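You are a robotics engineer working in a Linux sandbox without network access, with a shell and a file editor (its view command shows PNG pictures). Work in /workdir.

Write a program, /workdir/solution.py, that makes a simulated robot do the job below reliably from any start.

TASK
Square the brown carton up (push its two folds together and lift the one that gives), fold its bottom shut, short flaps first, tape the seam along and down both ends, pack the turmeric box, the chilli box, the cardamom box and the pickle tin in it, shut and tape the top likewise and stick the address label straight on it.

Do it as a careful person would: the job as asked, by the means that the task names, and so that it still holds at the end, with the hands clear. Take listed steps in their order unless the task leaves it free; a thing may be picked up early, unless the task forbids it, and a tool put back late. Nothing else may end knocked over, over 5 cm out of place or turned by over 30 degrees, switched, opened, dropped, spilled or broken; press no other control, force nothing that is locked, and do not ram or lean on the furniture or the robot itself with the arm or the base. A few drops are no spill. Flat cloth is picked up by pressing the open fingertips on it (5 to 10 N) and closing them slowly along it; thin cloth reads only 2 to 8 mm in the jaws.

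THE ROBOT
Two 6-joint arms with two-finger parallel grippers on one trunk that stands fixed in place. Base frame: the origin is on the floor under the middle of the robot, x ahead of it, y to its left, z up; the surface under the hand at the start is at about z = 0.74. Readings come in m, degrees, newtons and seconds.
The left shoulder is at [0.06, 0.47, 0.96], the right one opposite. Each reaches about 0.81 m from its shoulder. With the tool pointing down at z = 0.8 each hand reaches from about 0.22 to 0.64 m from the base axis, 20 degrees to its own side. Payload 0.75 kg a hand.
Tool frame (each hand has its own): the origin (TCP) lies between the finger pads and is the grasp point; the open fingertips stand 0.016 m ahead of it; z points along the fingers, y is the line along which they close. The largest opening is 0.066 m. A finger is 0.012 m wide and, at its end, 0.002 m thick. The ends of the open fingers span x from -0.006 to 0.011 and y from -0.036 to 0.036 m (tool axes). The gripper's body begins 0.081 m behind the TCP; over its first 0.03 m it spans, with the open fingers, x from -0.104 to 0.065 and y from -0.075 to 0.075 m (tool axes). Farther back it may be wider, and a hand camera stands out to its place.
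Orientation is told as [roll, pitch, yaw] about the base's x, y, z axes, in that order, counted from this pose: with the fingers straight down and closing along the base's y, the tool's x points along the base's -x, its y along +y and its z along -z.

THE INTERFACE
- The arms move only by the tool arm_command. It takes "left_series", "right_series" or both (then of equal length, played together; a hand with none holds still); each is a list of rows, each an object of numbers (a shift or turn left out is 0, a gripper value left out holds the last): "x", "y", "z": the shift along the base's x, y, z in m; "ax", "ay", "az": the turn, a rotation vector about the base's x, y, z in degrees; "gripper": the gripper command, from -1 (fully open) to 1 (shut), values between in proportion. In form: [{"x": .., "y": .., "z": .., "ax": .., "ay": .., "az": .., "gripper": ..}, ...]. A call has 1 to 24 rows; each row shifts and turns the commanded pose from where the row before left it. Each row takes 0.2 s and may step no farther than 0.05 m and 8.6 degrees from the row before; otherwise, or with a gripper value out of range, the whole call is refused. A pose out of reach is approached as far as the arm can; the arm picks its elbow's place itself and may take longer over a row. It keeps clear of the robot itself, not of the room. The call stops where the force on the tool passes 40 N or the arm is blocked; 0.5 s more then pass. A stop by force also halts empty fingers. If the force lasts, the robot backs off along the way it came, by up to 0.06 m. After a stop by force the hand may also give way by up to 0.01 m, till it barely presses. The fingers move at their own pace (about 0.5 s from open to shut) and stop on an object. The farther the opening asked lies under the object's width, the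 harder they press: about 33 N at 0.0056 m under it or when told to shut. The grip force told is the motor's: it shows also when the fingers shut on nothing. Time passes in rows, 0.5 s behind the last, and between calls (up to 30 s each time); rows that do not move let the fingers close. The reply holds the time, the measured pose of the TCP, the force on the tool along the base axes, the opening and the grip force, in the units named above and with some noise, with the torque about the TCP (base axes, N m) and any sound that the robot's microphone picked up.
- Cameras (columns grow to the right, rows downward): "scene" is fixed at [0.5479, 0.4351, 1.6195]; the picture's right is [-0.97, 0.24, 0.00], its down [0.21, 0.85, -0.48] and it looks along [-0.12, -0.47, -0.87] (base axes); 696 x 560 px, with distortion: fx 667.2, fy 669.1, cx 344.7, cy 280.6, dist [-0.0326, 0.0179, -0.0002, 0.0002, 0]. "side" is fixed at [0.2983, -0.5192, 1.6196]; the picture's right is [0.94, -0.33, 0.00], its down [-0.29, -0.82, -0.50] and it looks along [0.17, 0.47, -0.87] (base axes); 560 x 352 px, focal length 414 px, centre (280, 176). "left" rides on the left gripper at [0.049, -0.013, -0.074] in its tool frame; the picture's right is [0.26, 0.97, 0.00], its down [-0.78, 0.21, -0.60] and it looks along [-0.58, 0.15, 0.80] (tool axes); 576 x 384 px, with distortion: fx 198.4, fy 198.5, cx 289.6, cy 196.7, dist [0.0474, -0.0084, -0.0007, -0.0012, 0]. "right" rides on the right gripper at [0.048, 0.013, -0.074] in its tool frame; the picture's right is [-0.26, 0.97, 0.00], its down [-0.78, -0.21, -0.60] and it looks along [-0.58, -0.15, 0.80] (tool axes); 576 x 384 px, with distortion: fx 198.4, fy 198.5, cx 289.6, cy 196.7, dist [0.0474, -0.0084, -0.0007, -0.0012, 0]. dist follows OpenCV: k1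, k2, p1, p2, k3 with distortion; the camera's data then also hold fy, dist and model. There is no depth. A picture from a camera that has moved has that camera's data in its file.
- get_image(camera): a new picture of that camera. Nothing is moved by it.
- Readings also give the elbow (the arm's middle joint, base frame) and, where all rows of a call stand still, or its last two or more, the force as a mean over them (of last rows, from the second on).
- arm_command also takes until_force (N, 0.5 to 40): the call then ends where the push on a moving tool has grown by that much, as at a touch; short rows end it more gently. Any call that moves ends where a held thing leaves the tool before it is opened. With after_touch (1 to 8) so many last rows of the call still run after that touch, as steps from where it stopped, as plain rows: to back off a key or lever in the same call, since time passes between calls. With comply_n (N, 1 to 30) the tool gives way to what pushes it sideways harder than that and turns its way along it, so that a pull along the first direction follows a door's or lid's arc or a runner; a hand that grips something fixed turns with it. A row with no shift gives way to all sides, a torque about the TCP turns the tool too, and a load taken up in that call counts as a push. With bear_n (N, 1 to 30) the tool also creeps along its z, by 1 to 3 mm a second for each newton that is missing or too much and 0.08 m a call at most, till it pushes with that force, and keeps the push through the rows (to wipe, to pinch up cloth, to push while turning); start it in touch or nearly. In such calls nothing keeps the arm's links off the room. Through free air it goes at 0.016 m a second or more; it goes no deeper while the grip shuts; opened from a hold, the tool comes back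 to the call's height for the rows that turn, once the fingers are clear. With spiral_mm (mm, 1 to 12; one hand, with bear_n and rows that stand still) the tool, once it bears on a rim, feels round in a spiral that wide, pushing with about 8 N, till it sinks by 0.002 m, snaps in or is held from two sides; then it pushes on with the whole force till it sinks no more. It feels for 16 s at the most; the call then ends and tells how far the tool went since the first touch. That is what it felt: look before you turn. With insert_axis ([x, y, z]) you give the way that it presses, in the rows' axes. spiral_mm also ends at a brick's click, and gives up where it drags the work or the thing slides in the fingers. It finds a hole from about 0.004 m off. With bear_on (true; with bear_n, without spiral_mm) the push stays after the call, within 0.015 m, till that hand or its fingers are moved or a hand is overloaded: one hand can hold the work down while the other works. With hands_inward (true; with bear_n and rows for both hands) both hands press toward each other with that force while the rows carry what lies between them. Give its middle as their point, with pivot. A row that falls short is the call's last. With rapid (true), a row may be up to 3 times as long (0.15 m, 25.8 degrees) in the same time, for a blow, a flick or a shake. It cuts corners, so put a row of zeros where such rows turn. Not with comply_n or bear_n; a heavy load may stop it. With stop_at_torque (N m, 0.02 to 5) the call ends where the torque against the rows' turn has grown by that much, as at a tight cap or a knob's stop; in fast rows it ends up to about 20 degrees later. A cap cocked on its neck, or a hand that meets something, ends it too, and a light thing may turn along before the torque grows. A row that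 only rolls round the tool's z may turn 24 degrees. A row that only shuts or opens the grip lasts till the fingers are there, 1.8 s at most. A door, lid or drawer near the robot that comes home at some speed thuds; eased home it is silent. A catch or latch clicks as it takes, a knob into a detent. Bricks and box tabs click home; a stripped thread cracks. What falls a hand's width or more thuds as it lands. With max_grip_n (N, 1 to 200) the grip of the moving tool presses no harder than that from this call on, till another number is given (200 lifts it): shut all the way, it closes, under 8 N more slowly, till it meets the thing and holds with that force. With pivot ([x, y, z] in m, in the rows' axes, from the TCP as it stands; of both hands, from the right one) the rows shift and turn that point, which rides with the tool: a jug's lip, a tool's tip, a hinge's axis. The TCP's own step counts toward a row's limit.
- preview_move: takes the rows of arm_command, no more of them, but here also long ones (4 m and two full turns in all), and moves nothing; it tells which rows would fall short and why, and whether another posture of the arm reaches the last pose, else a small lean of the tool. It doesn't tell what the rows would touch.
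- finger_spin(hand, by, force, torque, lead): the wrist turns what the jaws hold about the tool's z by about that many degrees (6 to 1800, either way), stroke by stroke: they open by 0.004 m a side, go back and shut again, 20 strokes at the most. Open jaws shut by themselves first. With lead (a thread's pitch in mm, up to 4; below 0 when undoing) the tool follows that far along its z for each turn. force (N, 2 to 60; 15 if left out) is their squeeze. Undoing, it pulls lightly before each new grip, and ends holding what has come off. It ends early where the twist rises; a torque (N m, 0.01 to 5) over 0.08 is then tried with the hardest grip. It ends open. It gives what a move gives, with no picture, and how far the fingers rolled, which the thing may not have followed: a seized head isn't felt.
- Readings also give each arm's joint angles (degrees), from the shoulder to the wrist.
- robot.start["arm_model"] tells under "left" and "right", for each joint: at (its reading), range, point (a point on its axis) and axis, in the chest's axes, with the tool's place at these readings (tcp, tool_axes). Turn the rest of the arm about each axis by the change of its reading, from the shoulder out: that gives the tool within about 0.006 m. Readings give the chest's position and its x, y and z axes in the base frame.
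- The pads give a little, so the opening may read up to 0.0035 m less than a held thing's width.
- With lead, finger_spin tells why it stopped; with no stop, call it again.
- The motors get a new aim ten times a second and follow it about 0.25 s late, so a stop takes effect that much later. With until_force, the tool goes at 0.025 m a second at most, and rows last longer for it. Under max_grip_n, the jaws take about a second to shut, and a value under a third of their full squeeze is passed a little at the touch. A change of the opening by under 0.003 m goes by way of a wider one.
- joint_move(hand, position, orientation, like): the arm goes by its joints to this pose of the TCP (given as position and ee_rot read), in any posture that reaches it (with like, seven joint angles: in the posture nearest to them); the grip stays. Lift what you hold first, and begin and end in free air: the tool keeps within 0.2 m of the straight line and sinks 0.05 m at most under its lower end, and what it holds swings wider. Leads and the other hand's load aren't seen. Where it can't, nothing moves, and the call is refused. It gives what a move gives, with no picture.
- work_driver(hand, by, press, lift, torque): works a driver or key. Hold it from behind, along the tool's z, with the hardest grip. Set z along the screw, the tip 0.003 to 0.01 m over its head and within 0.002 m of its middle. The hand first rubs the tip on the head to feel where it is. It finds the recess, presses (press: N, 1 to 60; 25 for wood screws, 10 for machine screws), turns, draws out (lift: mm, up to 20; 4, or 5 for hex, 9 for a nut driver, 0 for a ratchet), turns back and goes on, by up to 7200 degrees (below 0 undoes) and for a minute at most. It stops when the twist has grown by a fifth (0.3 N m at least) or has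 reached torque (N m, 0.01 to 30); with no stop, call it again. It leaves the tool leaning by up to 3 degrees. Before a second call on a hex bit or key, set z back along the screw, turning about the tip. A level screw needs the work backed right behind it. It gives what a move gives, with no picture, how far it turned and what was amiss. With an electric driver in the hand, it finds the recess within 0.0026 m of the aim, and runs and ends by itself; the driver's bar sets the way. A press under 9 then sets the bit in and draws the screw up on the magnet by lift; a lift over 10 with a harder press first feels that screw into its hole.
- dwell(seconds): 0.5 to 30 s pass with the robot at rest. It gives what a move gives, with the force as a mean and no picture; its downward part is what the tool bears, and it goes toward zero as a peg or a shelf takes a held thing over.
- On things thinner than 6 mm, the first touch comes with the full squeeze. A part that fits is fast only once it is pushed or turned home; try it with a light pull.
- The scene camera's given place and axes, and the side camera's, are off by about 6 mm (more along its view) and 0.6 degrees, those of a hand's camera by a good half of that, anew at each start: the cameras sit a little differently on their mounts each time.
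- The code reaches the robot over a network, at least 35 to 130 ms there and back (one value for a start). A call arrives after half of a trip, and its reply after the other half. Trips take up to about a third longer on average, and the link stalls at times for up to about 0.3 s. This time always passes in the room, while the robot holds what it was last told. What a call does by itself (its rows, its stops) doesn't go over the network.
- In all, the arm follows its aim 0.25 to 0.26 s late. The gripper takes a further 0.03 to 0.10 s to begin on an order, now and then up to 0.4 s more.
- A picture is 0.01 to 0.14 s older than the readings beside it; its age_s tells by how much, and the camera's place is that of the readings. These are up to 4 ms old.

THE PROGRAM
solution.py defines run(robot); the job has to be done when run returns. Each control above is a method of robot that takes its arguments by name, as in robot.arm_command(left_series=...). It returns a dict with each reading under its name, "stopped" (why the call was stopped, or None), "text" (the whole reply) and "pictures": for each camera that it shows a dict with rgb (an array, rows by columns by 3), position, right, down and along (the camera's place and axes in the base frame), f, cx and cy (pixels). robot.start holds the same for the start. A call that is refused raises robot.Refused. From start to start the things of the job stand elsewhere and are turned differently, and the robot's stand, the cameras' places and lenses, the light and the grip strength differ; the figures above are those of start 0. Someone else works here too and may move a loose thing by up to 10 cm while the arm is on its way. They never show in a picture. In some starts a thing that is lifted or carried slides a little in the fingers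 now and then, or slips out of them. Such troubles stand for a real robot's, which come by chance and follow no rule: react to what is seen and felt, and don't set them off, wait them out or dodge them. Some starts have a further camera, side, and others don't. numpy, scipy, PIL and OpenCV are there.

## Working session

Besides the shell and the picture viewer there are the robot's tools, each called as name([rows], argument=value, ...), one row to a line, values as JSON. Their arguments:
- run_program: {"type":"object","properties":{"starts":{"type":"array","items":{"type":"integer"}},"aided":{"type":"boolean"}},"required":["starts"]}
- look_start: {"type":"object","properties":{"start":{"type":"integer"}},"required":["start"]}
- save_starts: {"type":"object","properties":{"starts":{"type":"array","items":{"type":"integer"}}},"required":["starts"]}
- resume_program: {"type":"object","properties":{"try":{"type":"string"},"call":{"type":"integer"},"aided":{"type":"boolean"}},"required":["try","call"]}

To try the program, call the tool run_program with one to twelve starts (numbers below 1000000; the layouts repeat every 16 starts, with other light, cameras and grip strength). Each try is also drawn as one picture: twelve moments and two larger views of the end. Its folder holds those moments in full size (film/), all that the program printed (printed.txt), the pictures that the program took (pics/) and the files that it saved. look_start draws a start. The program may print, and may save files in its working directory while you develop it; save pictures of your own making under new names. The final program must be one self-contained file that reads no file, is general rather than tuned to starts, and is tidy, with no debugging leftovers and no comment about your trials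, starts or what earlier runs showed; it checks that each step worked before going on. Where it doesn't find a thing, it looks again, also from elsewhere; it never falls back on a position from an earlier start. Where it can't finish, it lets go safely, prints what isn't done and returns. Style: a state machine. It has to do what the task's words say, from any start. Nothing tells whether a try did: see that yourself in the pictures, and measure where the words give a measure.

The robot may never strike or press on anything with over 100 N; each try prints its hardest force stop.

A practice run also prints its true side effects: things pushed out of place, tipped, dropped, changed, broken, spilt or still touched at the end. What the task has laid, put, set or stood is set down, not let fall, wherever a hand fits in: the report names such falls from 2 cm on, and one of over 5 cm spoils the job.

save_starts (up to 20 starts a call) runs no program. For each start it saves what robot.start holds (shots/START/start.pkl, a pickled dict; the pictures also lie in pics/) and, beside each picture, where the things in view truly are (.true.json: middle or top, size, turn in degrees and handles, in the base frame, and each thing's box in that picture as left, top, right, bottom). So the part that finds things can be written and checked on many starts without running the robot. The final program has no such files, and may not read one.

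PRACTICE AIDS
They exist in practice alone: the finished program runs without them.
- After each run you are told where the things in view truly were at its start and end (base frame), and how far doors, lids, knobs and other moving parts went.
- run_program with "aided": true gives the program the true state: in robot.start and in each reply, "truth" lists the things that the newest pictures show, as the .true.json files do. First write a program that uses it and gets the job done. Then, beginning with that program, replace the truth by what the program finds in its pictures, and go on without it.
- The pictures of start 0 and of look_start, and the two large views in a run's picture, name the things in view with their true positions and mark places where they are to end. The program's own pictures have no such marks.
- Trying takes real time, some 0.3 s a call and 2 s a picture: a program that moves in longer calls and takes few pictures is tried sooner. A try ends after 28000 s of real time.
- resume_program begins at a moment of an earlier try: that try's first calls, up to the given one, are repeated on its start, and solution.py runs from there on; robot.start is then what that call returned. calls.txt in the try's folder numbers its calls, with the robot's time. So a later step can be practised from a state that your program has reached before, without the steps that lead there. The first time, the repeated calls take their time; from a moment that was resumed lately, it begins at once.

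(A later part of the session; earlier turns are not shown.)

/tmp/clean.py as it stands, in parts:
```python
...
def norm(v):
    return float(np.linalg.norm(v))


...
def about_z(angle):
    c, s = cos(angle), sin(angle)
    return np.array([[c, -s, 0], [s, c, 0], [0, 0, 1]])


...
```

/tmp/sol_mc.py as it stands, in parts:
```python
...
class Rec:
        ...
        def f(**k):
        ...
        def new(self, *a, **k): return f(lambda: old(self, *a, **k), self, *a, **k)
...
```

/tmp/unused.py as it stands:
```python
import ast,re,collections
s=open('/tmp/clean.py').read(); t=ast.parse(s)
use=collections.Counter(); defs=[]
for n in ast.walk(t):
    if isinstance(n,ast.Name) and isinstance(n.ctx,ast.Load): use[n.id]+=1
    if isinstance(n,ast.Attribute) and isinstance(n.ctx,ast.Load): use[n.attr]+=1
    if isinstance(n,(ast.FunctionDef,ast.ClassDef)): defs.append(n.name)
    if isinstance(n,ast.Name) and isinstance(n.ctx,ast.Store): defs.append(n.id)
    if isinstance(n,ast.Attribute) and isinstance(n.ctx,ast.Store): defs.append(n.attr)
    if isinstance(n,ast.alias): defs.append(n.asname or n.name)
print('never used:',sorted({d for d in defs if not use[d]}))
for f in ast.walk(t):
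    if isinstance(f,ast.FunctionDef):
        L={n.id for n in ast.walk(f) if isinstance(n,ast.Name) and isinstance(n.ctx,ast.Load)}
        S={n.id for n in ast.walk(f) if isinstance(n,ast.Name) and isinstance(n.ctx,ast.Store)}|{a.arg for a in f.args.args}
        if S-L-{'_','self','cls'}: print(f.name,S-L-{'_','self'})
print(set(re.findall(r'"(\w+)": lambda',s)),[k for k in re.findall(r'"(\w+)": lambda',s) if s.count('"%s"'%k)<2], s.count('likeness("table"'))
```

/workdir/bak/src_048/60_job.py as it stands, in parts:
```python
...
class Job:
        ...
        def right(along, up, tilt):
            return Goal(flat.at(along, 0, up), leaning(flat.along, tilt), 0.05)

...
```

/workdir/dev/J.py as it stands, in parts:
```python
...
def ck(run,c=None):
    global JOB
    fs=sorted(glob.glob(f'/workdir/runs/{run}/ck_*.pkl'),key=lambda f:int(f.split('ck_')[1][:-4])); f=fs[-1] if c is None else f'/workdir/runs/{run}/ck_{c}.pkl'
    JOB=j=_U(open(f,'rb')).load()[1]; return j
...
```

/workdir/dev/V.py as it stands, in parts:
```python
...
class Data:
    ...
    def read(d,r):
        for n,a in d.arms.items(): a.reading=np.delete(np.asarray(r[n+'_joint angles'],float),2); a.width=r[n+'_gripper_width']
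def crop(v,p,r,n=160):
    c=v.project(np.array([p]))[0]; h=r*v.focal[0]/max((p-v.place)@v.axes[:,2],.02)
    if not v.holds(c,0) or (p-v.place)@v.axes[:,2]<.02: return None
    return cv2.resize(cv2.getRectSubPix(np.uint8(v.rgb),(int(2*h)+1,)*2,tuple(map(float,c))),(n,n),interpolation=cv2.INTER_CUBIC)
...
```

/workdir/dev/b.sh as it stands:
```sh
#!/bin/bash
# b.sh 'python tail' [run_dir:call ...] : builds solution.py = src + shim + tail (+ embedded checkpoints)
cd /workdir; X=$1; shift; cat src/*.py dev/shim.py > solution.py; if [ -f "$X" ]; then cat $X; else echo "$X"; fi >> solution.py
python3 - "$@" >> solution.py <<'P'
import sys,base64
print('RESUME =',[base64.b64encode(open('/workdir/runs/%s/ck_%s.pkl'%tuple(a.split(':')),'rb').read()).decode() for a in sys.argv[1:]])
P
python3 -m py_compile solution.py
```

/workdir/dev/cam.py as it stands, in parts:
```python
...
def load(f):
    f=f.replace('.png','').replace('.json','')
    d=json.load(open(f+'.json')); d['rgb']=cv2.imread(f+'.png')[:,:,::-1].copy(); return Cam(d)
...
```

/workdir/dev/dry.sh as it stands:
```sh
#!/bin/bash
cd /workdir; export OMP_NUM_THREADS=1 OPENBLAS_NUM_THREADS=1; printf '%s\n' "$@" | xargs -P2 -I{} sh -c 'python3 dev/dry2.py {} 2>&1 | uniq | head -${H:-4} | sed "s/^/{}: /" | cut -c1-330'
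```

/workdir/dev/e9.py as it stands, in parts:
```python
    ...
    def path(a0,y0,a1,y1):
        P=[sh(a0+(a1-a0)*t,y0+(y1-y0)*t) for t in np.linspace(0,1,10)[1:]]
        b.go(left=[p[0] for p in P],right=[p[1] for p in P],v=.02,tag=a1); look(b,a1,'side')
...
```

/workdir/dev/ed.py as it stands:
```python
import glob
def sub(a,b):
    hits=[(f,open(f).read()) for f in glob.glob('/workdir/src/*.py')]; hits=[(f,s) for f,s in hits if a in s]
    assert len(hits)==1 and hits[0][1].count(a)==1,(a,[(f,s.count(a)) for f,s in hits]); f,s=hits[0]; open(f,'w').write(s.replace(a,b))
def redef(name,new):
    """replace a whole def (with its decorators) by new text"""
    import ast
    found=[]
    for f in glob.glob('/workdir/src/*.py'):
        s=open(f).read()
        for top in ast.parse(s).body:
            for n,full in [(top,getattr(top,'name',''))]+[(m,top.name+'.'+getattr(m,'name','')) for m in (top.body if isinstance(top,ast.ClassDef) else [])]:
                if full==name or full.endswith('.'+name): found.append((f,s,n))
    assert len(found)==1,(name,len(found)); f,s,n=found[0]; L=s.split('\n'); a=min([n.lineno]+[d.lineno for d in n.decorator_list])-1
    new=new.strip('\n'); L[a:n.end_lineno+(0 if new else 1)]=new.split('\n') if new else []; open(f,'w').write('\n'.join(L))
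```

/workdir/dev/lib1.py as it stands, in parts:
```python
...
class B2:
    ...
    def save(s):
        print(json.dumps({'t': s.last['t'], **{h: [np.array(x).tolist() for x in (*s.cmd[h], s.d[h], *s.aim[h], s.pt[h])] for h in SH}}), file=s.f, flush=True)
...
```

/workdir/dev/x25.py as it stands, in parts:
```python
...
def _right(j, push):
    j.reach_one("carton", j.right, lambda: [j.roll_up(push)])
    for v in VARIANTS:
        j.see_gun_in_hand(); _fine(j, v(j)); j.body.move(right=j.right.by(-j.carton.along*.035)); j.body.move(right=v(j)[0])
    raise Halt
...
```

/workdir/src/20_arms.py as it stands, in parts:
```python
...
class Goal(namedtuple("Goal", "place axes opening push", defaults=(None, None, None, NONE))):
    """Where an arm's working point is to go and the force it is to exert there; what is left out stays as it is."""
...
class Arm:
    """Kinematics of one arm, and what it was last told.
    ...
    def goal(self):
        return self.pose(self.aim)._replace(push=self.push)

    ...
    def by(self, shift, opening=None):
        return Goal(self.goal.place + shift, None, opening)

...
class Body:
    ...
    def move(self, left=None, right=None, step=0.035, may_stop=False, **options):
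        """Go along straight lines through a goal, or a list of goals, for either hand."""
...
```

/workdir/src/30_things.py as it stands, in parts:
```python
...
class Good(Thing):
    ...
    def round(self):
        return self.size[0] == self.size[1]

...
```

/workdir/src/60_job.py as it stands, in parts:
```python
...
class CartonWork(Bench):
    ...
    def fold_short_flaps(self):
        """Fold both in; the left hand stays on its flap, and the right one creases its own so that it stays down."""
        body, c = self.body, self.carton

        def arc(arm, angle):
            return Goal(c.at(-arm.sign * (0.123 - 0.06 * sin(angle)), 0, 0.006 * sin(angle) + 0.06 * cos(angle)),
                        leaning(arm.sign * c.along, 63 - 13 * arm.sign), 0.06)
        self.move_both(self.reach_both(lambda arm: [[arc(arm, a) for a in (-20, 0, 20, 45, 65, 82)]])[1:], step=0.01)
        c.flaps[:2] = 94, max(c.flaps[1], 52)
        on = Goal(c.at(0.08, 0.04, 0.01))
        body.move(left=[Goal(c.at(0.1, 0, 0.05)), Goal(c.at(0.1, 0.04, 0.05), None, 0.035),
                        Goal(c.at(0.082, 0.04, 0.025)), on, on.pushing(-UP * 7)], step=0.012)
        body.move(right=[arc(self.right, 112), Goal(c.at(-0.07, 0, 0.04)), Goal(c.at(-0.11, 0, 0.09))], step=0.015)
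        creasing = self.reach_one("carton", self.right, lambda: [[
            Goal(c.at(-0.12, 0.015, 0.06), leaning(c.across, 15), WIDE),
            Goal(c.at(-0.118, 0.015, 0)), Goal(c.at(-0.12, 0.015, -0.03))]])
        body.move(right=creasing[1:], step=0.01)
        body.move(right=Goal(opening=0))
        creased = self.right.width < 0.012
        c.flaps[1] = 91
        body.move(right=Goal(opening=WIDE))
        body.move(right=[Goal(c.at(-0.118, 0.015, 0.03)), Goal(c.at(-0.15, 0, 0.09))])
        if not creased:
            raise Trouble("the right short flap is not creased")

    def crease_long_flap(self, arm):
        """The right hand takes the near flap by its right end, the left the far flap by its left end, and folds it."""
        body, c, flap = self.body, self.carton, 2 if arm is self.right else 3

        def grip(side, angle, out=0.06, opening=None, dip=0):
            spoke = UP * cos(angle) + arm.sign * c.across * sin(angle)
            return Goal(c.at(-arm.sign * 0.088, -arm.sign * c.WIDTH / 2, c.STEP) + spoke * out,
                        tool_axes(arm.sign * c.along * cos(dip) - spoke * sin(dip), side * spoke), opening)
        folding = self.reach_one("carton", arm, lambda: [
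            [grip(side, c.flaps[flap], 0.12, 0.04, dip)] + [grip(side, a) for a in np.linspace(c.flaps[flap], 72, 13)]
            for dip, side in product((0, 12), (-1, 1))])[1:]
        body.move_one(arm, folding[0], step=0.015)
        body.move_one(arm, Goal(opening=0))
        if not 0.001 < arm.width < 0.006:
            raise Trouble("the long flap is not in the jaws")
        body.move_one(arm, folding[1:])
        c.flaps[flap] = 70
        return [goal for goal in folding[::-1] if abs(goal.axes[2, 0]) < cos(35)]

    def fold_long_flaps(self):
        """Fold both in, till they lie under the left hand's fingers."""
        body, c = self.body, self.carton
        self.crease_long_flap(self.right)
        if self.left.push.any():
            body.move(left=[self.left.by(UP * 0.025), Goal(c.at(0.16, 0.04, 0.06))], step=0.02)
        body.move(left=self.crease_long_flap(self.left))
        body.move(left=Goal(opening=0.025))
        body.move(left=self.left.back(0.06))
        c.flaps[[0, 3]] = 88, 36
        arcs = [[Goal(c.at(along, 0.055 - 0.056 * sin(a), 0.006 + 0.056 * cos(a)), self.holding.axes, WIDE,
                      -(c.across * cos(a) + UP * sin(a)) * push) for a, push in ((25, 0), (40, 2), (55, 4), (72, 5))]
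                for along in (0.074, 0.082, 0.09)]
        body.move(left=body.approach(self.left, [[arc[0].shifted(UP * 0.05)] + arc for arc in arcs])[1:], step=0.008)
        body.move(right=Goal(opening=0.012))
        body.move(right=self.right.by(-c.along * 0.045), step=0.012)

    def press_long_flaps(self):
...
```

run_program(starts=[128], aided=true)

```text
start 128: the program ran to its end; ended at 266 s after 179 calls; force stops 0; side effects: pa carton back bottom is still touched; pa carton front bottom is still touched; picture: runs/081_start128/film.png
truly, at the start (base frame, m): brown carton middle [0.446, -0.085, 0.742], turned -90.0 degrees; turmeric box middle [0.313, 0.108, 0.757], turned -90.0 degrees; brown carton inside top [0.401, -0.085, 0.828], turned -90.0 degrees; chilli box middle [0.371, 0.229, 0.757], turned -142.0 degrees; cardamom box middle [0.453, 0.101, 0.755], turned 70.0 degrees; pickle tin middle [0.473, 0.26, 0.761], turned 174.0 degrees; address label middle [0.566, 0.165, 0.815], turned -90.0 degrees; brown carton left bottom flap middle [0.356, -0.05, 0.749], turned to 0.0 degrees (shut 90.0, open 0.0); brown carton front bottom flap middle [0.352, -0.085, 0.742], turned to 0.0 degrees (shut 90.0, open 0.0); brown carton left wall middle [0.446, -0.05, 0.749], turned to 2.0 degrees (shut 90.0, open 0.0); brown carton back bottom flap middle [0.352, -0.255, 0.752], turned to 0.0 degrees (shut 90.0, open 0.0); label feeder middle [0.592, 0.165, 0.777], turned -90.0 degrees; brown carton right bottom flap middle [0.356, -0.29, 0.745], turned to -0.0 degrees (shut 90.0, open 0.0); brown carton left top flap middle [0.536, -0.05, 0.749], turned to 0.0 degrees (shut 90.0, open 0.0); brown carton back wall middle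 [0.446, -0.255, 0.752], turned to 178.0 degrees (shut 90.0, open 0.0); brown carton front top flap middle [0.54, -0.085, 0.742], turned to 0.0 degrees (shut 90.0, open 0.0)
truly, at the end (base frame, m): brown carton middle [0.325, -0.229, 0.876], turned -63.0 degrees; turmeric box middle [0.31, 0.109, 0.757], turned -88.0 degrees; brown carton inside top [0.402, -0.189, 0.921], turned -63.0 degrees; chilli box middle [0.371, 0.229, 0.757], turned -142.0 degrees; cardamom box middle [0.553, 0.322, 0.755], turned 70.0 degrees; pickle tin middle [0.473, 0.26, 0.761], turned 174.0 degrees; address label middle [0.566, 0.165, 0.815], turned -90.0 degrees; brown carton left bottom flap middle [0.366, -0.121, 0.923], turned to 90.0 degrees (shut 90.0, open 0.0); brown carton right wall middle [0.459, -0.298, 0.876], turned to 88.8 degrees (shut 90.0, open 0.0); brown carton left wall middle [0.347, -0.082, 0.876], turned to 88.8 degrees (shut 90.0, open 0.0); brown carton right bottom flap middle [0.44, -0.26, 0.922], turned to 91.4 degrees (shut 90.0, open 0.0); brown carton front bottom flap middle [0.363, -0.209, 0.927], turned to 90.3 degrees (shut 90.0, open 0.0); brown carton back bottom flap middle [0.442, -0.171, 0.927], turned to 90.3 degrees (shut 90.0, open 0.0); brown carton back wall middle [0.481, -0.152, 0.876], turned to 91.2 degrees (shut 90.0, open 0.0); brown carton right top flap middle [0.459, -0.298, 0.787], turned to -0.0 degrees (shut 90.0, open 0.0); brown carton left top flap middle [0.347, -0.082, 0.786], turned to 0.0 degrees (shut 90.0, open 0.0)
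truly, parts that move: brown carton left bottom flap turns from 90 (shut) to 0 (open) degrees: 0 at the start, 0 to 94.3 on the way, 90 at the end; brown carton front bottom flap turns from 90 (shut) to 0 (open) degrees: 0 at the start, 0 to 90.3 on the way, 90.3 at the end; brown carton left wall turns from 90 (shut) to 0 (open) degrees: 2 at the start, 2 to 135 on the way, 88.8 at the end; brown carton back bottom flap turns from 90 (shut) to 0 (open) degrees: 0 at the start, -0.8 to 90.3 on the way, 90.3 at the end; brown carton right bottom flap turns from 90 (shut) to 0 (open) degrees: -0 at the start, -0 to 172 on the way, 91.4 at the end; brown carton left top flap turns from 90 (shut) to 0 (open) degrees: 0 at the start, 0 to 0 on the way, 0 at the end; brown carton back wall turns from 90 (shut) to 0 (open) degrees: 178 at the start, 45 to 178 on the way, 91.2 at the end; brown carton front top flap turns from 90 (shut) to 0 (open) degrees: 0 at the start, 0 to 1.2 on the way, 1 at the end
halted
```

```bash
cd /workdir && cat > /tmp/q.py <<'E'
exec(open('/workdir/dev/J.py').read())
j=ck('081_start128'); print([a.offset.round(1) for a in j.arms], j.carton)
E
python3 /tmp/q.py; tail -52 runs/081_start128/log.txt | cut -c1-260; grep -n -i "calib" runs/081_start128/log.txt | cut -c1-400; sed -n '/def calibrate/,/^    def [a-z_]*(self, th/p' src/40_sight.py | head -50
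```

```text
[array([ 1.1,  0.2, -0.4, -2.6, -3. , -2.4]), array([-1.3, -0.1,  0.2,  3.4, -2.5, -3.7])] Carton(x=np.float64(0.41264109250456193), y=np.float64(-0.19055101230420815), yaw=np.float64(27.01999598810423), table=np.float64(0.739836893815828), upright=False, corner=np.float64(90.24769442226552), flaps=array([88.3819, 90.8572, 89.7797, 90.1011]))
  see 92 carton moved 10.7 Tube (414 -196) yaw 2.0 corner 70.9 sup 0.72 n 395 doubt (5 3) cpu 0.7  | true (400 -76 742) y-88.0 t0 lw=70
== judge_opening call 92 t 146.8 cpu 13
== stand call 92 t 146.8 cpu 13
   a 97 carry_carton:1618 l (405 74 859) e(0 2 2) [27 45 111 -59 -75 -66] 10.4s
   a 100 carry_carton:1618 r (418 -280 868) e(1 1 0) [-3 42 114 81 95 -62] 8.8s
  see 104 carton moved 0.7 Tube (414 -195) yaw 2.1 corner 70.5 sup 0.71 n 343 doubt (4 5) cpu 0.8  | true (400 -76 742) y-88.0 t0 lw=70
   m 105 carry_carton:1619 | l (405 47 855) e(-1 -1 -3) F[-3 12 1] w60.0 q5=-72 T0.09 | r (415 -200 867) e(0 0 -1) F[-2 -11 1] w60.3 q5=89 T-0.12
   m 107 carry_carton:1620 | l (382 -65 896) e(2 2 -11) F[1 0 -8] w60.1 q5=-26 T-0.01 | r (502 -284 902) e(1 -1 -4) F[-8 -9 2] w60.3 q5=108 T-0.22
   m 108 carry_carton:1622 | l (373 -47 871) e(2 1 -5) F[5 -7 -5] w60.1 q5=-33 T-0.02 | r (511 -301 872) e(1 0 -4) F[-12 1 2] w60.3 q5=109 T-0.07
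   m 109 carry_carton:1623 | l (358 -23 880) e(1 -1 -4) F[4 -5 -5] w60.1 q5=-35 T-0.10 | r (525 -328 878) e(2 -1 -6) F[-14 1 4] w60.3 q5=113 T-0.10
  see 113 carton moved 10.2 Carton (411 -183) yaw 25.7 corner 91.7 flaps [1 -1 -1 1] sup 0.66 n 366 doubt (3 5) cpu 1.0  | true (324 -224 876) y-63.0 t90 lw=90
== place_carton call 113 t 183.3 cpu 17
== shut call 113 t 183.3 cpu 17
   a 115 fold_short_flaps:1694 l (350 -53 978) e(1 1 1) [58 20 110 -9 -22 11] 3.2s
   a 118 fold_short_flaps:1694 r (473 -312 977) e(0 0 0) [3 28 76 41 100 -114] 7.5s
  see 122 carton moved 3.8 Carton (411 -185) yaw 26.2 corner 92.1 flaps [0 0 0 0] sup 0.68 n 323 doubt (3 6) cpu 0.9  | true (324 -224 876) y-63.0 t90 lw=90
   a 124 fold_short_flaps:1694 l (347 -58 978) e(-1 -2 0) [59 20 109 -6 -22 9] 2.7s
   a 125 fold_short_flaps:1694 r (473 -312 976) e(-1 2 -1) [3 29 76 41 101 -114] 0.7s
   m 126 fold_short_flaps:1694 | l (382 -129 944) e(0 -1 7) F[-4 8 5] w60.1 q5=-19 T-0.08 | r (445 -250 940) e(6 -8 3) F[3 -3 7] w59.8 q5=88 T0.13
   m 127 fold_short_flaps:1697 | l (410 -93 929) e(0 2 -4) F[0 0 12] w35.1 q5=-22 T0.07
   m 128 fold_short_flaps:1699 | r (461 -285 1014) e(2 -1 1) F[-11 0 -2] w60.0 q5=101 T-0.12
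   a 129 fold_short_flaps:1700 r (478 -287 981) e(1 -1 -2) [25 11 89 -4 70 1] 4.0s
  see 133 carton moved 5.2 Carton (413 -188) yaw 26.9 corner 88.4 flaps [95 53 1 0] sup 0.70 n 337 doubt (4 4) cpu 0.9  | true (326 -226 876) y-63.0 t90 lbf=94 lw=88 rbf=52
   a 136 fold_short_flaps:1700 r (480 -289 978) e(0 0 -5) [24 10 91 -2 67 -1] 3.4s
   m 137 fold_short_flaps:1703 | r (481 -288 895) e(0 1 2) F[0 2 6] w66.0 q5=51 T0.17
   m 138 fold_short_flaps:1704 | r (479 -291 891) e(-1 -1 -2) F[-1 0 4] w7.0 q5=50 T0.13
   m 139 fold_short_flaps:1707 | r (478 -290 889) e(-3 -1 -4) F[0 1 3] w65.6 q5=51 T0.06
   m 140 fold_short_flaps:1708 | r (482 -323 1012) e(2 -1 -1) F[-1 1 -5] w65.6 q5=71 T0.08
   a 143 crease_long_flap:1720 r (376 -304 1048) e(1 0 1) [-2 22 102 68 117 -124] 7.4s
  see 147 carton moved 3.5 Carton (414 -192) yaw 26.9 corner 89.5 flaps [94 92 0 0] sup 0.70 n 318 doubt (3 5) cpu 1.0  | true (326 -227 876) y-63.0 t90 lbf=94 lw=88 rbf=91
   a 148 crease_long_flap:1720 r (376 -308 1048) e(-1 1 1) [-3 22 102 68 118 -125] 2.0s
   m 149 crease_long_flap:1723 | r (375 -308 986) e(-2 0 -1) F[3 1 3] w39.6 q5=115 T0.07
   m 150 crease_long_flap:1724 | r (375 -309 985) e(-2 0 -2) F[2 1 3] w2.3 q5=114 T0.06
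   m 151 crease_long_flap:1727 | r (425 -283 946) e(-1 0 1) F[-10 0 7] w2.3 q5=113 T-0.22
   m 152 fold_long_flaps:1736 | l (377 -32 985) e(0 -1 2) F[4 -8 -4] w34.8 q5=-23 T-0.02
   a 155 crease_long_flap:1720 l (451 -74 1049) e(0 0 2) [49 28 91 -23 -29 24] 3.1s
  see 159 carton moved 1.8 Carton (414 -190) yaw 26.8 corner 89.9 flaps [94 92 71 0] sup 0.76 n 347 doubt (3 5) cpu 0.1  | true (326 -228 876) y-63.0 t90 fbf=71 lbf=89 lw=88 rbf=91
   a 160 crease_long_flap:1720 l (450 -74 1046) e(-2 -1 -1) [49 28 91 -23 -29 24] 1.3s
   m 161 crease_long_flap:1723 | l (451 -70 986) e(-1 3 -1) F[0 -2 3] w40.2 q5=-37 T-0.02
   m 162 crease_long_flap:1724 | l (451 -70 985) e(-2 3 -2) F[0 0 3] w2.5 q5=-37 T-0.12
   m 163 crease_long_flap:1727 | l (402 -95 948) e(0 3 3) F[1 -2 5] w2.7 q5=-40 T-0.36
   m 164 fold_long_flaps:1737 | l (418 -88 975) e(-2 1 0) F[-1 0 0] w2.5 q5=-38 T0.00
   m 165 fold_long_flaps:1738 | l (419 -87 976) e(-1 1 1) F[0 0 -6] w25.5 q5=-38 T0.11
   m 166 fold_long_flaps:1739 | l (392 -35 979) e(-2 0 3) F[4 -6 -4] w25.5 q5=-45 T-0.10
   a 171 fold_long_flaps:1744 l (408 -109 1030) e(-1 1 0) [57 39 44 7 58 -4] 7.2s
   m 172 fold_long_flaps:1744 | l (381 -118 951) e(-1 5 5) F[4 0 10] w65.6 q5=41 T0.12
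   m 173 fold_long_flaps:1745 | r (425 -284 949) e(-2 -1 3) F[-6 -1 10] w11.1 q5=113 T-0.01
   m 174 fold_long_flaps:1746 | r (444 -323 939) e(-3 0 -6) F[-10 1 3] w12.2 q5=117 T-0.14
   m 175 hold_long_flaps:1756 | l (374 -121 933) e(-7 3 3) F[6 -10 22] w64.1 q5=38 T0.24
  see 179 carton moved 2.1 Carton (413 -191) yaw 27.0 corner 90.2 flaps [88 91 90 90] sup 0.72 n 418 doubt (3 4) cpu 1.0  | true (325 -229 876) y-63.0 t90 bbf=90 fbf=90 lbf=90 lw=88 rbf=91
== tape call 179 t 266.2 cpu 22
== END call 179 t 266.2
    def calibrate(self, things, views, reaches):
        """Fit the joints' offsets, the cameras' seats, the table's height and the things to all views at once."""
        arms, cameras = self.body.arms, list(self.cameras.values())

        def placed(values):
            parts = iter(np.split(values, np.cumsum([6] * (2 + len(cameras)) + [3] * len(things))))
            for arm in arms:
                arm.offset = next(parts)
            for camera in cameras:
                camera.seat = next(parts)
            for view in views:
                view.locate()
            return [replace(thing.with_values(part), table=values[-1]) for thing, part in zip(things, parts)]
        known = ([(np.zeros(6), arm.OFFSET_SPREAD, arm.offset) for arm in arms]
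                 + [(np.zeros(6), camera.spread, camera.seat) for camera in cameras]
                 + [(thing.values, thing.spread, thing.values) for thing in things]
                 + [([TABLE], [0.004], [things[0].table])])
        start, spread, guess = map(np.concatenate, zip(*known))
        found = fit(lambda values: [solid for thing in placed(values) for solid in thing.solids()],
                    start, spread, views, reaches, guess)
        return placed(found.values), found
```

```bash
cd /workdir && python3 - <<'E'
exec(open('/workdir/dev/ed.py').read())
sub('''        body, c, flap = self.body, self.carton, 2 if arm is self.right else 3

        def grip(side, angle, out=0.06, opening=None, dip=0):
''','''        body, c = self.body, self.carton
        flap, first_dip = (2, 12) if arm is self.right else (3, 0)  # the dip keeps the right wrist off its limit

        def grip(side, angle, out=0.06, opening=None, dip=0):
''')
sub('''            [grip(side, c.flaps[flap], 0.12, 0.04, dip)] + [grip(side, a) for a in np.linspace(c.flaps[flap], 72, 13)]
            for dip, side in product((0, 12), (-1, 1))])[1:]
''','''            [grip(side, c.flaps[flap], 0.12, 0.04, first_dip)]
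            + [grip(side, angle) for angle in np.linspace(c.flaps[flap], 72, 13)] for side in (-1, 1)])[1:]
''')
sub('''        body.move(right=self.right.by(-c.along * 0.045), step=0.012)
''','''        body.move(right=Goal(self.right.goal.place - c.along * 0.045, about_z(-6) @ self.right.goal.axes), step=0.012)
''')
E
cat >> dev/mock.py <<'E'
if _os.environ.get('MARGIN'):
    _row = Arm.row; _MG = {}
    def row(a, q, *r):
        rd = q - a.offset; m = np.minimum(rd - a.LOW, a.HIGH - rd); k = (caller().split(':')[0], a.name[0], int(m.argmin()))
        if m.min() < _MG.get(k, 7): _MG[k] = round(float(m.min()), 1)
        return _row(a, q, *r)
    Arm.row = row
    _c0 = caller
    def caller(): return next((f'{f.name}:{f.lineno}' for f in traceback.extract_stack()[::-1] if f.name not in ('row', 'play', 'swing', 'correct', '_play2', 'caller', 'new', '_', '<lambda>', 'move', 'move_one', 'move_both', 'reach', 'reach_one', 'reach_both', '<dictcomp>', 'see', 'approach', '<listcomp>')), '')
    import atexit; atexit.register(lambda: print('MG', ' '.join('%s/%s%d=%s' % (*k, v) for k, v in _MG.items())))
E
dev/b.sh /tmp/std.txt; SPREAD=1.7 JITTER=1 H=3 dev/dry.sh 202 209 228 242 246 260| cut -c1-150; MARGIN=1 SPREAD=0 JITTER=1 H=4 dev/dry.sh $(seq 300 311) | grep MG
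```

```text
202: The job is done.
202: 202 dry ok, t 844.0 pics 224 cpu 9 {'find_things': 1, 'make_room': 2, 'square_up': 1, 'judge_opening': 1, 'stand': 1, 'place_carton': 3, 'shut': 
209: The job is done.
209: 209 dry ok, t 887.6 pics 235 cpu 9 {'find_things': 1, 'make_room': 4, 'square_up': 1, 'judge_opening': 1, 'stand': 1, 'place_carton': 3, 'shut': 
242: The job is done.
242: 242 dry ok, t 874.6 pics 232 cpu 9 {'find_things': 1, 'make_room': 3, 'square_up': 1, 'judge_opening': 1, 'stand': 1, 'place_carton': 3, 'shut': 
228: The job is done.
228: 228 dry ok, t 885.4 pics 235 cpu 10 {'find_things': 1, 'make_room': 4, 'square_up': 1, 'judge_opening': 1, 'stand': 1, 'place_carton': 3, 'shut':
260: Trouble in shut: the right arm has no way to the carton.
260:    off [[-1, 0, 1, 13, -2, 3], [0, 0, 1, -1, -9, 3]] jit [-3. -9.  4.] done 1 ["  XX Trouble('the right arm has no way to the carton') ['shut:223
246: The job is done.
246: 246 dry ok, t 874.8 pics 232 cpu 11 {'find_things': 1, 'make_room': 3, 'square_up': 1, 'judge_opening': 1, 'stand': 1, 'place_carton': 3, 'shut':
301: MG swing_both/r2=3.0 lift_good/l1=5.2 carry_carton/r1=4.0 fold_short_flaps/r1=6.4 fold_short_flaps/r4=4.9 crease_long_flap/r4=3.3 fold_long_flaps/l2=5.1 draw_tape/l2=6.4 look_at_ends/l2=4.2 lift_good/l2=6.5 put_down/l1=6.3 lift_good/r1=5.2 hold_beside_seam/l1=4.8 tape_left_end/l1=4.8 draw_tape/l1=4.8
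300: MG swing_both/r2=3.0 lift_good/l1=3.6 open_flat/l1=6.9 carry_carton/r1=5.8 look_at_ends/l2=5.2 lift_good/r1=3.7 hold_beside_seam/l1=5.0 tape_left_end/r1=5.1 tape_left_end/l1=5.0 draw_tape/l1=5.0 stick_label/l5=5.3
302: MG swing_both/r2=3.0 carry_carton/r1=4.8 draw_tape/l2=6.1 look_at_ends/l2=4.3 lift_good/l2=6.6 lift_good/l1=6.1 hold_beside_seam/l1=4.8 tape_left_end/l1=4.8 draw_tape/l1=4.8
303: MG swing_both/r2=3.0 carry_carton/r1=6.0 crease_long_flap/r4=5.9 take_gun/r5=0.8 put_gun_back/r5=0.8 look_at_ends/r5=1.2 look_at_ends/l2=4.3 rest/l2=6.6 lift_good/l1=5.2 lift_good/r1=5.6 hold_beside_seam/l1=4.9 tape_left_end/l1=4.9 draw_tape/l1=4.9
305: MG swing_both/r2=3.0 lift_good/l1=3.9 open_flat/l1=6.8 carry_carton/r1=4.8 fold_short_flaps/r1=6.4 look_at_ends/l2=4.7 lift_good/l2=6.0 lift_good/r1=4.8 hold_beside_seam/l1=6.1 tape_left_end/r1=6.2 tape_left_end/l1=6.1 draw_tape/l1=6.1
304: MG swing_both/r2=3.0 carry_carton/r1=6.1 take_gun/r5=6.1 put_gun_back/r5=6.2 look_at_ends/l2=4.5 rest/l2=6.7 put_down/l5=1.8 lift_good/r1=5.3 crease_long_flap/r1=6.9 fold_long_flaps/r1=6.9 hold_beside_seam/l1=5.8 tape_left_end/r1=6.3 tape_left_end/l1=5.8 draw_tape/l1=5.8
306: MG swing_both/r2=3.0 carry_carton/r1=4.9 fold_short_flaps/r1=6.0 crease_long_flap/r4=3.2 look_at_ends/l2=4.6 lift_good/l2=6.4 lift_good/r2=2.5 lift_good/r1=2.4 put_down/l1=7.0 crease_long_flap/r1=5.8 fold_long_flaps/r1=5.8 take_gun/r1=6.9
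307: MG swing_both/r2=3.0 drag/r2=4.2 drag/r1=1.3 carry_carton/r1=6.2 fold_short_flaps/r4=5.8 look_at_ends/l2=4.3 lift_good/l2=7.0 lift_good/r1=4.0 lift_good/l1=4.0 put_down/l2=2.4 crease_long_flap/r1=5.7 fold_long_flaps/r1=5.7 hold_beside_seam/l1=6.9 tape_left_end/l1=6.9 draw_tape/l1=6.9
308: MG swing_both/r2=3.0 lift_good/l1=4.0 open_flat/l1=5.2 carry_carton/r1=1.5 fold_short_flaps/r1=4.1 fold_short_flaps/r4=4.1 crease_long_flap/r4=5.7 fold_long_flaps/l2=1.9 look_at_ends/l2=4.7 lift_good/l2=6.2 put_down/l1=3.8 lift_good/r1=4.7 crease_long_flap/r1=5.1 fold_long_flaps/r1=4.8 hold_beside_seam/l1=6.2 tape_left_end/
309: MG swing_both/r2=3.0 open_flat/l1=6.6 carry_carton/r1=4.9 fold_short_flaps/r1=5.9 crease_long_flap/r4=4.0 look_at_ends/l2=4.4 lift_good/l2=6.5 lift_good/l1=5.2 put_down/l1=7.0 lift_good/r1=3.5 hold_beside_seam/l1=5.8 tape_left_end/r1=5.0 tape_left_end/l1=5.8 draw_tape/l1=5.8
310: MG swing_both/r2=3.0 carry_carton/r1=5.9 take_gun/r5=0.8 draw_tape/l2=6.3 put_gun_back/r5=0.8 look_at_ends/l2=4.5 lift_good/l2=6.3 lift_good/l1=5.1 lift_good/r1=2.2 hold_beside_seam/l1=5.1 tape_left_end/l1=5.1 draw_tape/l1=5.1 look_at_ends/r5=1.2
311: MG swing_both/r2=3.0 lift_good/l1=2.7 put_down/l1=4.0 open_flat/l1=4.9 carry_carton/l1=6.1 carry_carton/r1=3.8 fold_short_flaps/r1=5.0 take_gun/r5=6.1 put_gun_back/r4=6.6 put_gun_back/r5=6.1 look_at_ends/r5=6.4 look_at_ends/l2=4.6 lift_good/l2=6.5 lift_good/r1=3.4 hold_beside_seam/l1=5.9 tape_left_end/r1=4.7 tape_left_end/l
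```

```bash
cd /workdir && cat > /tmp/m.py <<'E'
import glob,json,numpy as np,os
from PIL import Image,ImageDraw
def tours(d):
    o=[]
    for f in sorted(glob.glob(d+'/pics/*_right.json')):
        p=json.load(open(f))['position']
        if np.linalg.norm(np.subtract(p,(.24,-.44,1.21)))<.03: o.append(int(os.path.basename(f)[:3]))
    return o[1:]
def near(d,n,cam,dirn):
    ns=sorted(int(os.path.basename(f)[:3]) for f in glob.glob(d+'/pics/*_%s.png'%cam)); k=[x for x in ns if (x-n)*dirn>0]; k=k[0] if dirn>0 else k[-1]
    im=Image.open('%s/pics/%03d_%s.png'%(d,k,cam)).convert('RGB').resize((348,280)); ImageDraw.Draw(im).text((2,2),'%s %d'%(d[-3:],k),fill='cyan'); return im
ims=[]
for s in (121,122):
    d='runs/080_start%d'%s
    for n in tours(d): ims+=[near(d,n-1,'scene',-1),near(d,n,'scene',1)]
d='runs/080_start117'
for f in sorted(glob.glob(d+'/pics/*_left.json')):
    n=int(os.path.basename(f)[:3]); g='%s/pics/%03d_right.json'%(d,n+1)
    if os.path.exists(g):
        l,r=json.load(open(f)),json.load(open(g))
        if abs(l['position'][2]-r['position'][2])<.03 and .36<np.linalg.norm(np.subtract(l['position'],r['position']))<.56 and l['along'][1]<-.5 and r['along'][1]>.5 and l['along'][2]<-.15 and r['along'][2]<-.15 and r['position'][0]-l['position'][0]>.1:
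            im=Image.open(f[:-4]+'png').convert('RGB').rotate(180).crop((110,104,458,384)); ImageDraw.Draw(im).text((2,2),'117 %d'%n,fill='cyan'); ims.append(im)
W=Image.new('RGB',(348*4,280*((len(ims)+3)//4)))
for i,im in enumerate(ims): W.paste(im,(348*(i%4),280*(i//4)))
W.save('v/a.png')
E
python3 /tmp/m.py
```

```text
(no output)
```

View /workdir/v/a.png

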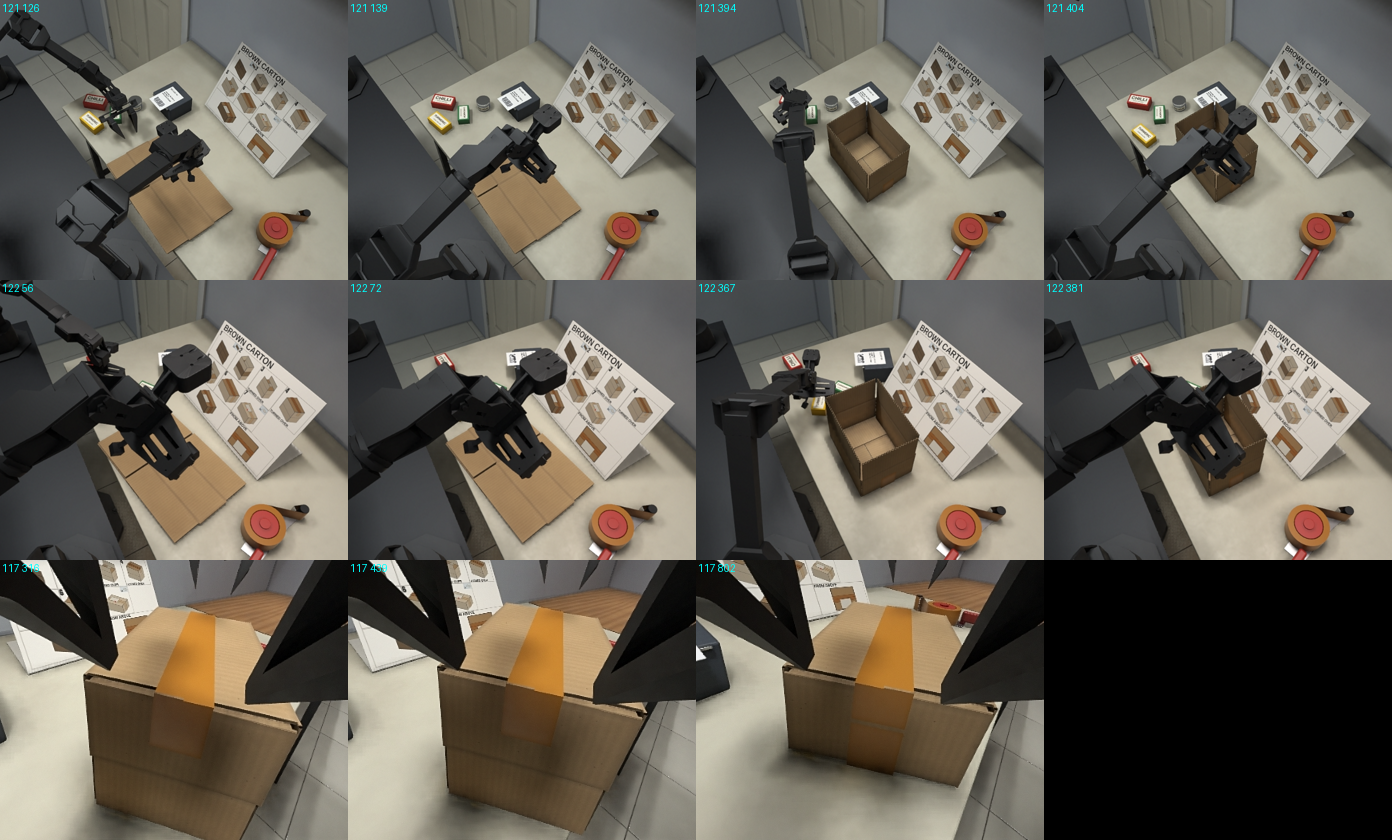

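```bash
cd /workdir && sed -n '/def look_at_ends/,/^class LabelWork/p' src/60_job.py; sed -n '/def tint_step/,/^$/p' src/40_sight.py; sed -n '/^class View/,/def tint_step/p' src/40_sight.py; grep -h "tape" runs/07[345]*/log.txt | grep -v "^   [am] \|^==\|XX" | head -12 | cut -c1-200
```

```text
    def look_at_ends(self):
        c = self.carton
        for arm in self.arms:
            self.body.approach(arm, [[Goal(c.at(-arm.sign * 0.155, 0, 0.05 if c.flaps.max() > 20 else 0.125),
                                           leaning(arm.sign * c.along, tilt), WIDE)] for tilt in (28, 35, 42, 50)])
        views = self.eyes.look(*self.arms)
        self.see("carton", views=views)
        return views

    @staticmethod
    def tape_tint(views, start, end, outwards):
        """How far the tint of a face stands out from the card beside it, at places along a line; NaN where hidden."""
        line = np.linspace(start, end, 5 + int(norm(end - start) / 0.016))
        points = line[:, None] + np.outer((-0.045, -0.01, 0.01, 0.045), unit(np.cross(end - start, outwards)))
        return np.fmax.reduce([view.tint_step(points, outwards) for view in views])

    def tape_gaps(self):
        """Look at both ends and the seam; gives the places that show bare card where the tape belongs."""
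        views, c = self.look_at_ends(), self.carton
        top, end, left = c.STEP + c.BOARD / 2, (c.LENGTH + c.BOARD) / 2, heading(c.yaw + c.corner)
        places = {"the right end": (c.at(-end, 0, -0.028), c.at(-end, 0, -0.006), -left, 0.035),
                  "the left end": (c.at(end, 0, -0.028), c.at(end, 0, -0.006), left, 0.035),
                  "the seam": (c.at(-0.11, 0, top), c.at(0.11, 0, top), UP, 0.2)}
        gaps = []
        for name, (*line, least) in places.items():
            tint = self.tape_tint(views, *line)
            if np.sum(tint < np.fmax.reduce(tint / 3, initial=least)) > 1:
                gaps.append(name)
        c.flaps[:] = 90
        if gaps:
            self.recognise("carton", views)
        return gaps

    def taped_side(self):
        """Where the tape's ends show the shut bottom to be: 0 below, 90 ahead, 180 above and -90 behind."""
        views, c = self.look_at_ends(), self.carton

        def tint(side):
            spoke, left = heading(c.yaw + c.corner - 90) * sin(side) - UP * cos(side), heading(c.yaw + c.corner)
            middles = {sign: c.foot + UP * 0.092 + c.along * sign * (c.LENGTH + c.BOARD) / 2 for sign in (1, -1)}
            lines = [(middle + spoke * 0.06, middle + spoke * 0.08, sign * left) for sign, middle in middles.items()]
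            return sum(np.sort(np.nan_to_num(self.tape_tint(views, *line)))[-2] for line in lines)
        return max((0, 90, 180, -90), key=lambda side: max(tint(side), 0.1))


# ---------------------------------------------------------------- the label

class LabelWork(Bench):
    def tint_step(self, points, outwards):
        """For rows of four points on card: how far the inner two differ in tint from the outer; NaN where hidden."""
        pixels = self.project(points)
        colours = self.colours(pixels)
        tints = np.diff(np.log(colours + 6))
        plain = self.holds(pixels) & (self.likeness("dark", colours) < 0.5)
        plain[:, ::3] &= self.likeness("card", colours[:, ::3]) > 0.6
        facing = unit(self.place - points[0, 0]) @ outwards > 0.2
        steps = np.linalg.norm(tints[:, 1:3] - tints[:, ::3].mean(axis=1, keepdims=True), axis=2).min(axis=1)
        return np.where(plain.all(axis=1) & facing, steps, np.nan)

class View:
    """One picture."""

    def __init__(self, camera, picture):
        self.camera = camera
        self.screens = ()  # boxes that may hide what is looked for
        self.rgb = np.asarray(picture["rgb"], np.float32)
        self.given = vec(*picture["position"]), np.column_stack([picture[k] for k in ("right", "down", "along")])
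        self.focal = vec(picture["f"], picture.get("fy", picture["f"]))
        self.centre = vec(picture["cx"], picture["cy"])
        self.lens = vec(*picture.get("dist", np.zeros(5)))
        if camera.arm:
            self.angles = camera.arm.reading
            self.hand_as_read = camera.arm.chain(self.angles)[2:]
        self.locate()

    def locate(self):
        """Work out the true place and axes from the present calibration."""
        place, axes = self.given
        if self.camera.arm:
            self.hand = self.camera.arm.chain(self.angles + self.camera.arm.offset)[2:]
            twist = self.hand[1] @ self.hand_as_read[1].T
            place, axes = self.hand[0] + twist @ (place - self.hand_as_read[0]), twist @ axes
        self.place, self.axes = place + axes @ self.camera.seat[:3], axes @ turn(self.camera.seat[3:])

    def project(self, points):
        seen = (points - self.place) @ self.axes
        x, y = np.moveaxis(seen[..., :2] / np.maximum(seen[..., 2:], 1e-3), -1, 0)
        k1, k2, p1, p2, k3 = self.lens
        r2 = np.minimum(x * x + y * y, 4)
        gain, xy = 1 + r2 * (k1 + r2 * (k2 + r2 * k3)), np.clip(x * y, -2, 2)
        return self.centre + self.focal * np.stack([x * gain + 2 * p1 * xy + p2 * (r2 + 2 * np.minimum(x * x, 4)),
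                                                    y * gain + 2 * p2 * xy + p1 * (r2 + 2 * np.minimum(y * y, 4))], -1)

    def holds(self, pixels, margin=3):
        return np.all((pixels > margin) & (pixels < vec(*self.rgb.shape[1::-1]) - 1 - margin), axis=-1)

    def shows(self, points):
        unscreened = [~box.hit(self.place, points, 1) for box in self.screens]
        return np.all([self.holds(self.project(points))] + unscreened, axis=0)

    def colours(self, pixels):
        """The colours at a table of pixel places."""
        return cv2.remap(self.rgb, np.clip(pixels, -9, 9999).astype(np.float32), None, cv2.INTER_LINEAR,
                         borderMode=cv2.BORDER_REPLICATE)

    def likeness(self, kind, colours):
        red, green, blue = np.moveaxis(np.log(colours + 6) - self.camera.white, -1, 0)
        return KINDS[kind]((red + green + blue) / 3, red - green, green - blue)

    def tint_step(self, points, outwards):
  tape_gaps 308 ['the left end', 'the seam'] cpu 9.0
  tape_gaps 407 [] cpu 1.2
  taped_side 439 0 cpu 1.2
  tape_gaps 742 [] cpu 1.3
  tape_gaps 275 [] cpu 1.3
  taped_side 307 0 cpu 1.3
  taped_side 396 0 cpu 1.0
  tape_gaps 727 [] cpu 1.3
  tape_gaps 227 [] cpu 1.2
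  taped_side 260 0 cpu 1.4
  tape_gaps 571 [] cpu 1.4
  tape_gaps 272 [] cpu 1.3
```

```bash
cd /workdir && (JITTER=1 H=3 dev/dry.sh $(seq 1048 1063) | grep -v "dry ok\|is done"); cat src/*.py > solution.py && cp solution.py /tmp/clean.py && python3 /tmp/unused.py; awk 'length>120' solution.py | wc -l; diff solution.py bak/solution_079.py; cp solution.py bak/solution_082.py; cp -r src bak/src_082
```

```text
never used: ['_']
{'dark', 'green', 'yellow', 'tin', 'card', 'paper', 'red', 'tape'} [] 0
0
1714,1715c1714
<         body, c = self.body, self.carton
<         flap, first_dip = (2, 12) if arm is self.right else (3, 0)  # the dip keeps the right wrist off its limit
---
>         body, c, flap = self.body, self.carton, 2 if arm is self.right else 3
1717c1716
<         def grip(side, angle, out=0.06, opening=None, dip=0):
---
>         def grip(side, angle, out=0.06, opening=None):
1720c1719
<                         tool_axes(arm.sign * c.along * cos(dip) - spoke * sin(dip), side * spoke), opening)
---
>                         tool_axes(arm.sign * c.along, side * spoke), opening)
1722,1723c1721,1722
<             [grip(side, c.flaps[flap], 0.12, 0.04, first_dip)]
<             + [grip(side, angle) for angle in np.linspace(c.flaps[flap], 72, 13)] for side in (-1, 1)])[1:]
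---
>             [grip(side, c.flaps[flap], 0.12, 0.04)] + [grip(side, a) for a in np.linspace(c.flaps[flap], 72, 13)]
>             for side in (-1, 1)])[1:]
1747c1746
<         body.move(right=Goal(self.right.goal.place - c.along * 0.045, about_z(-6) @ self.right.goal.axes), step=0.012)
---
>         body.move(right=self.right.by(-c.along * 0.045), step=0.012)
```

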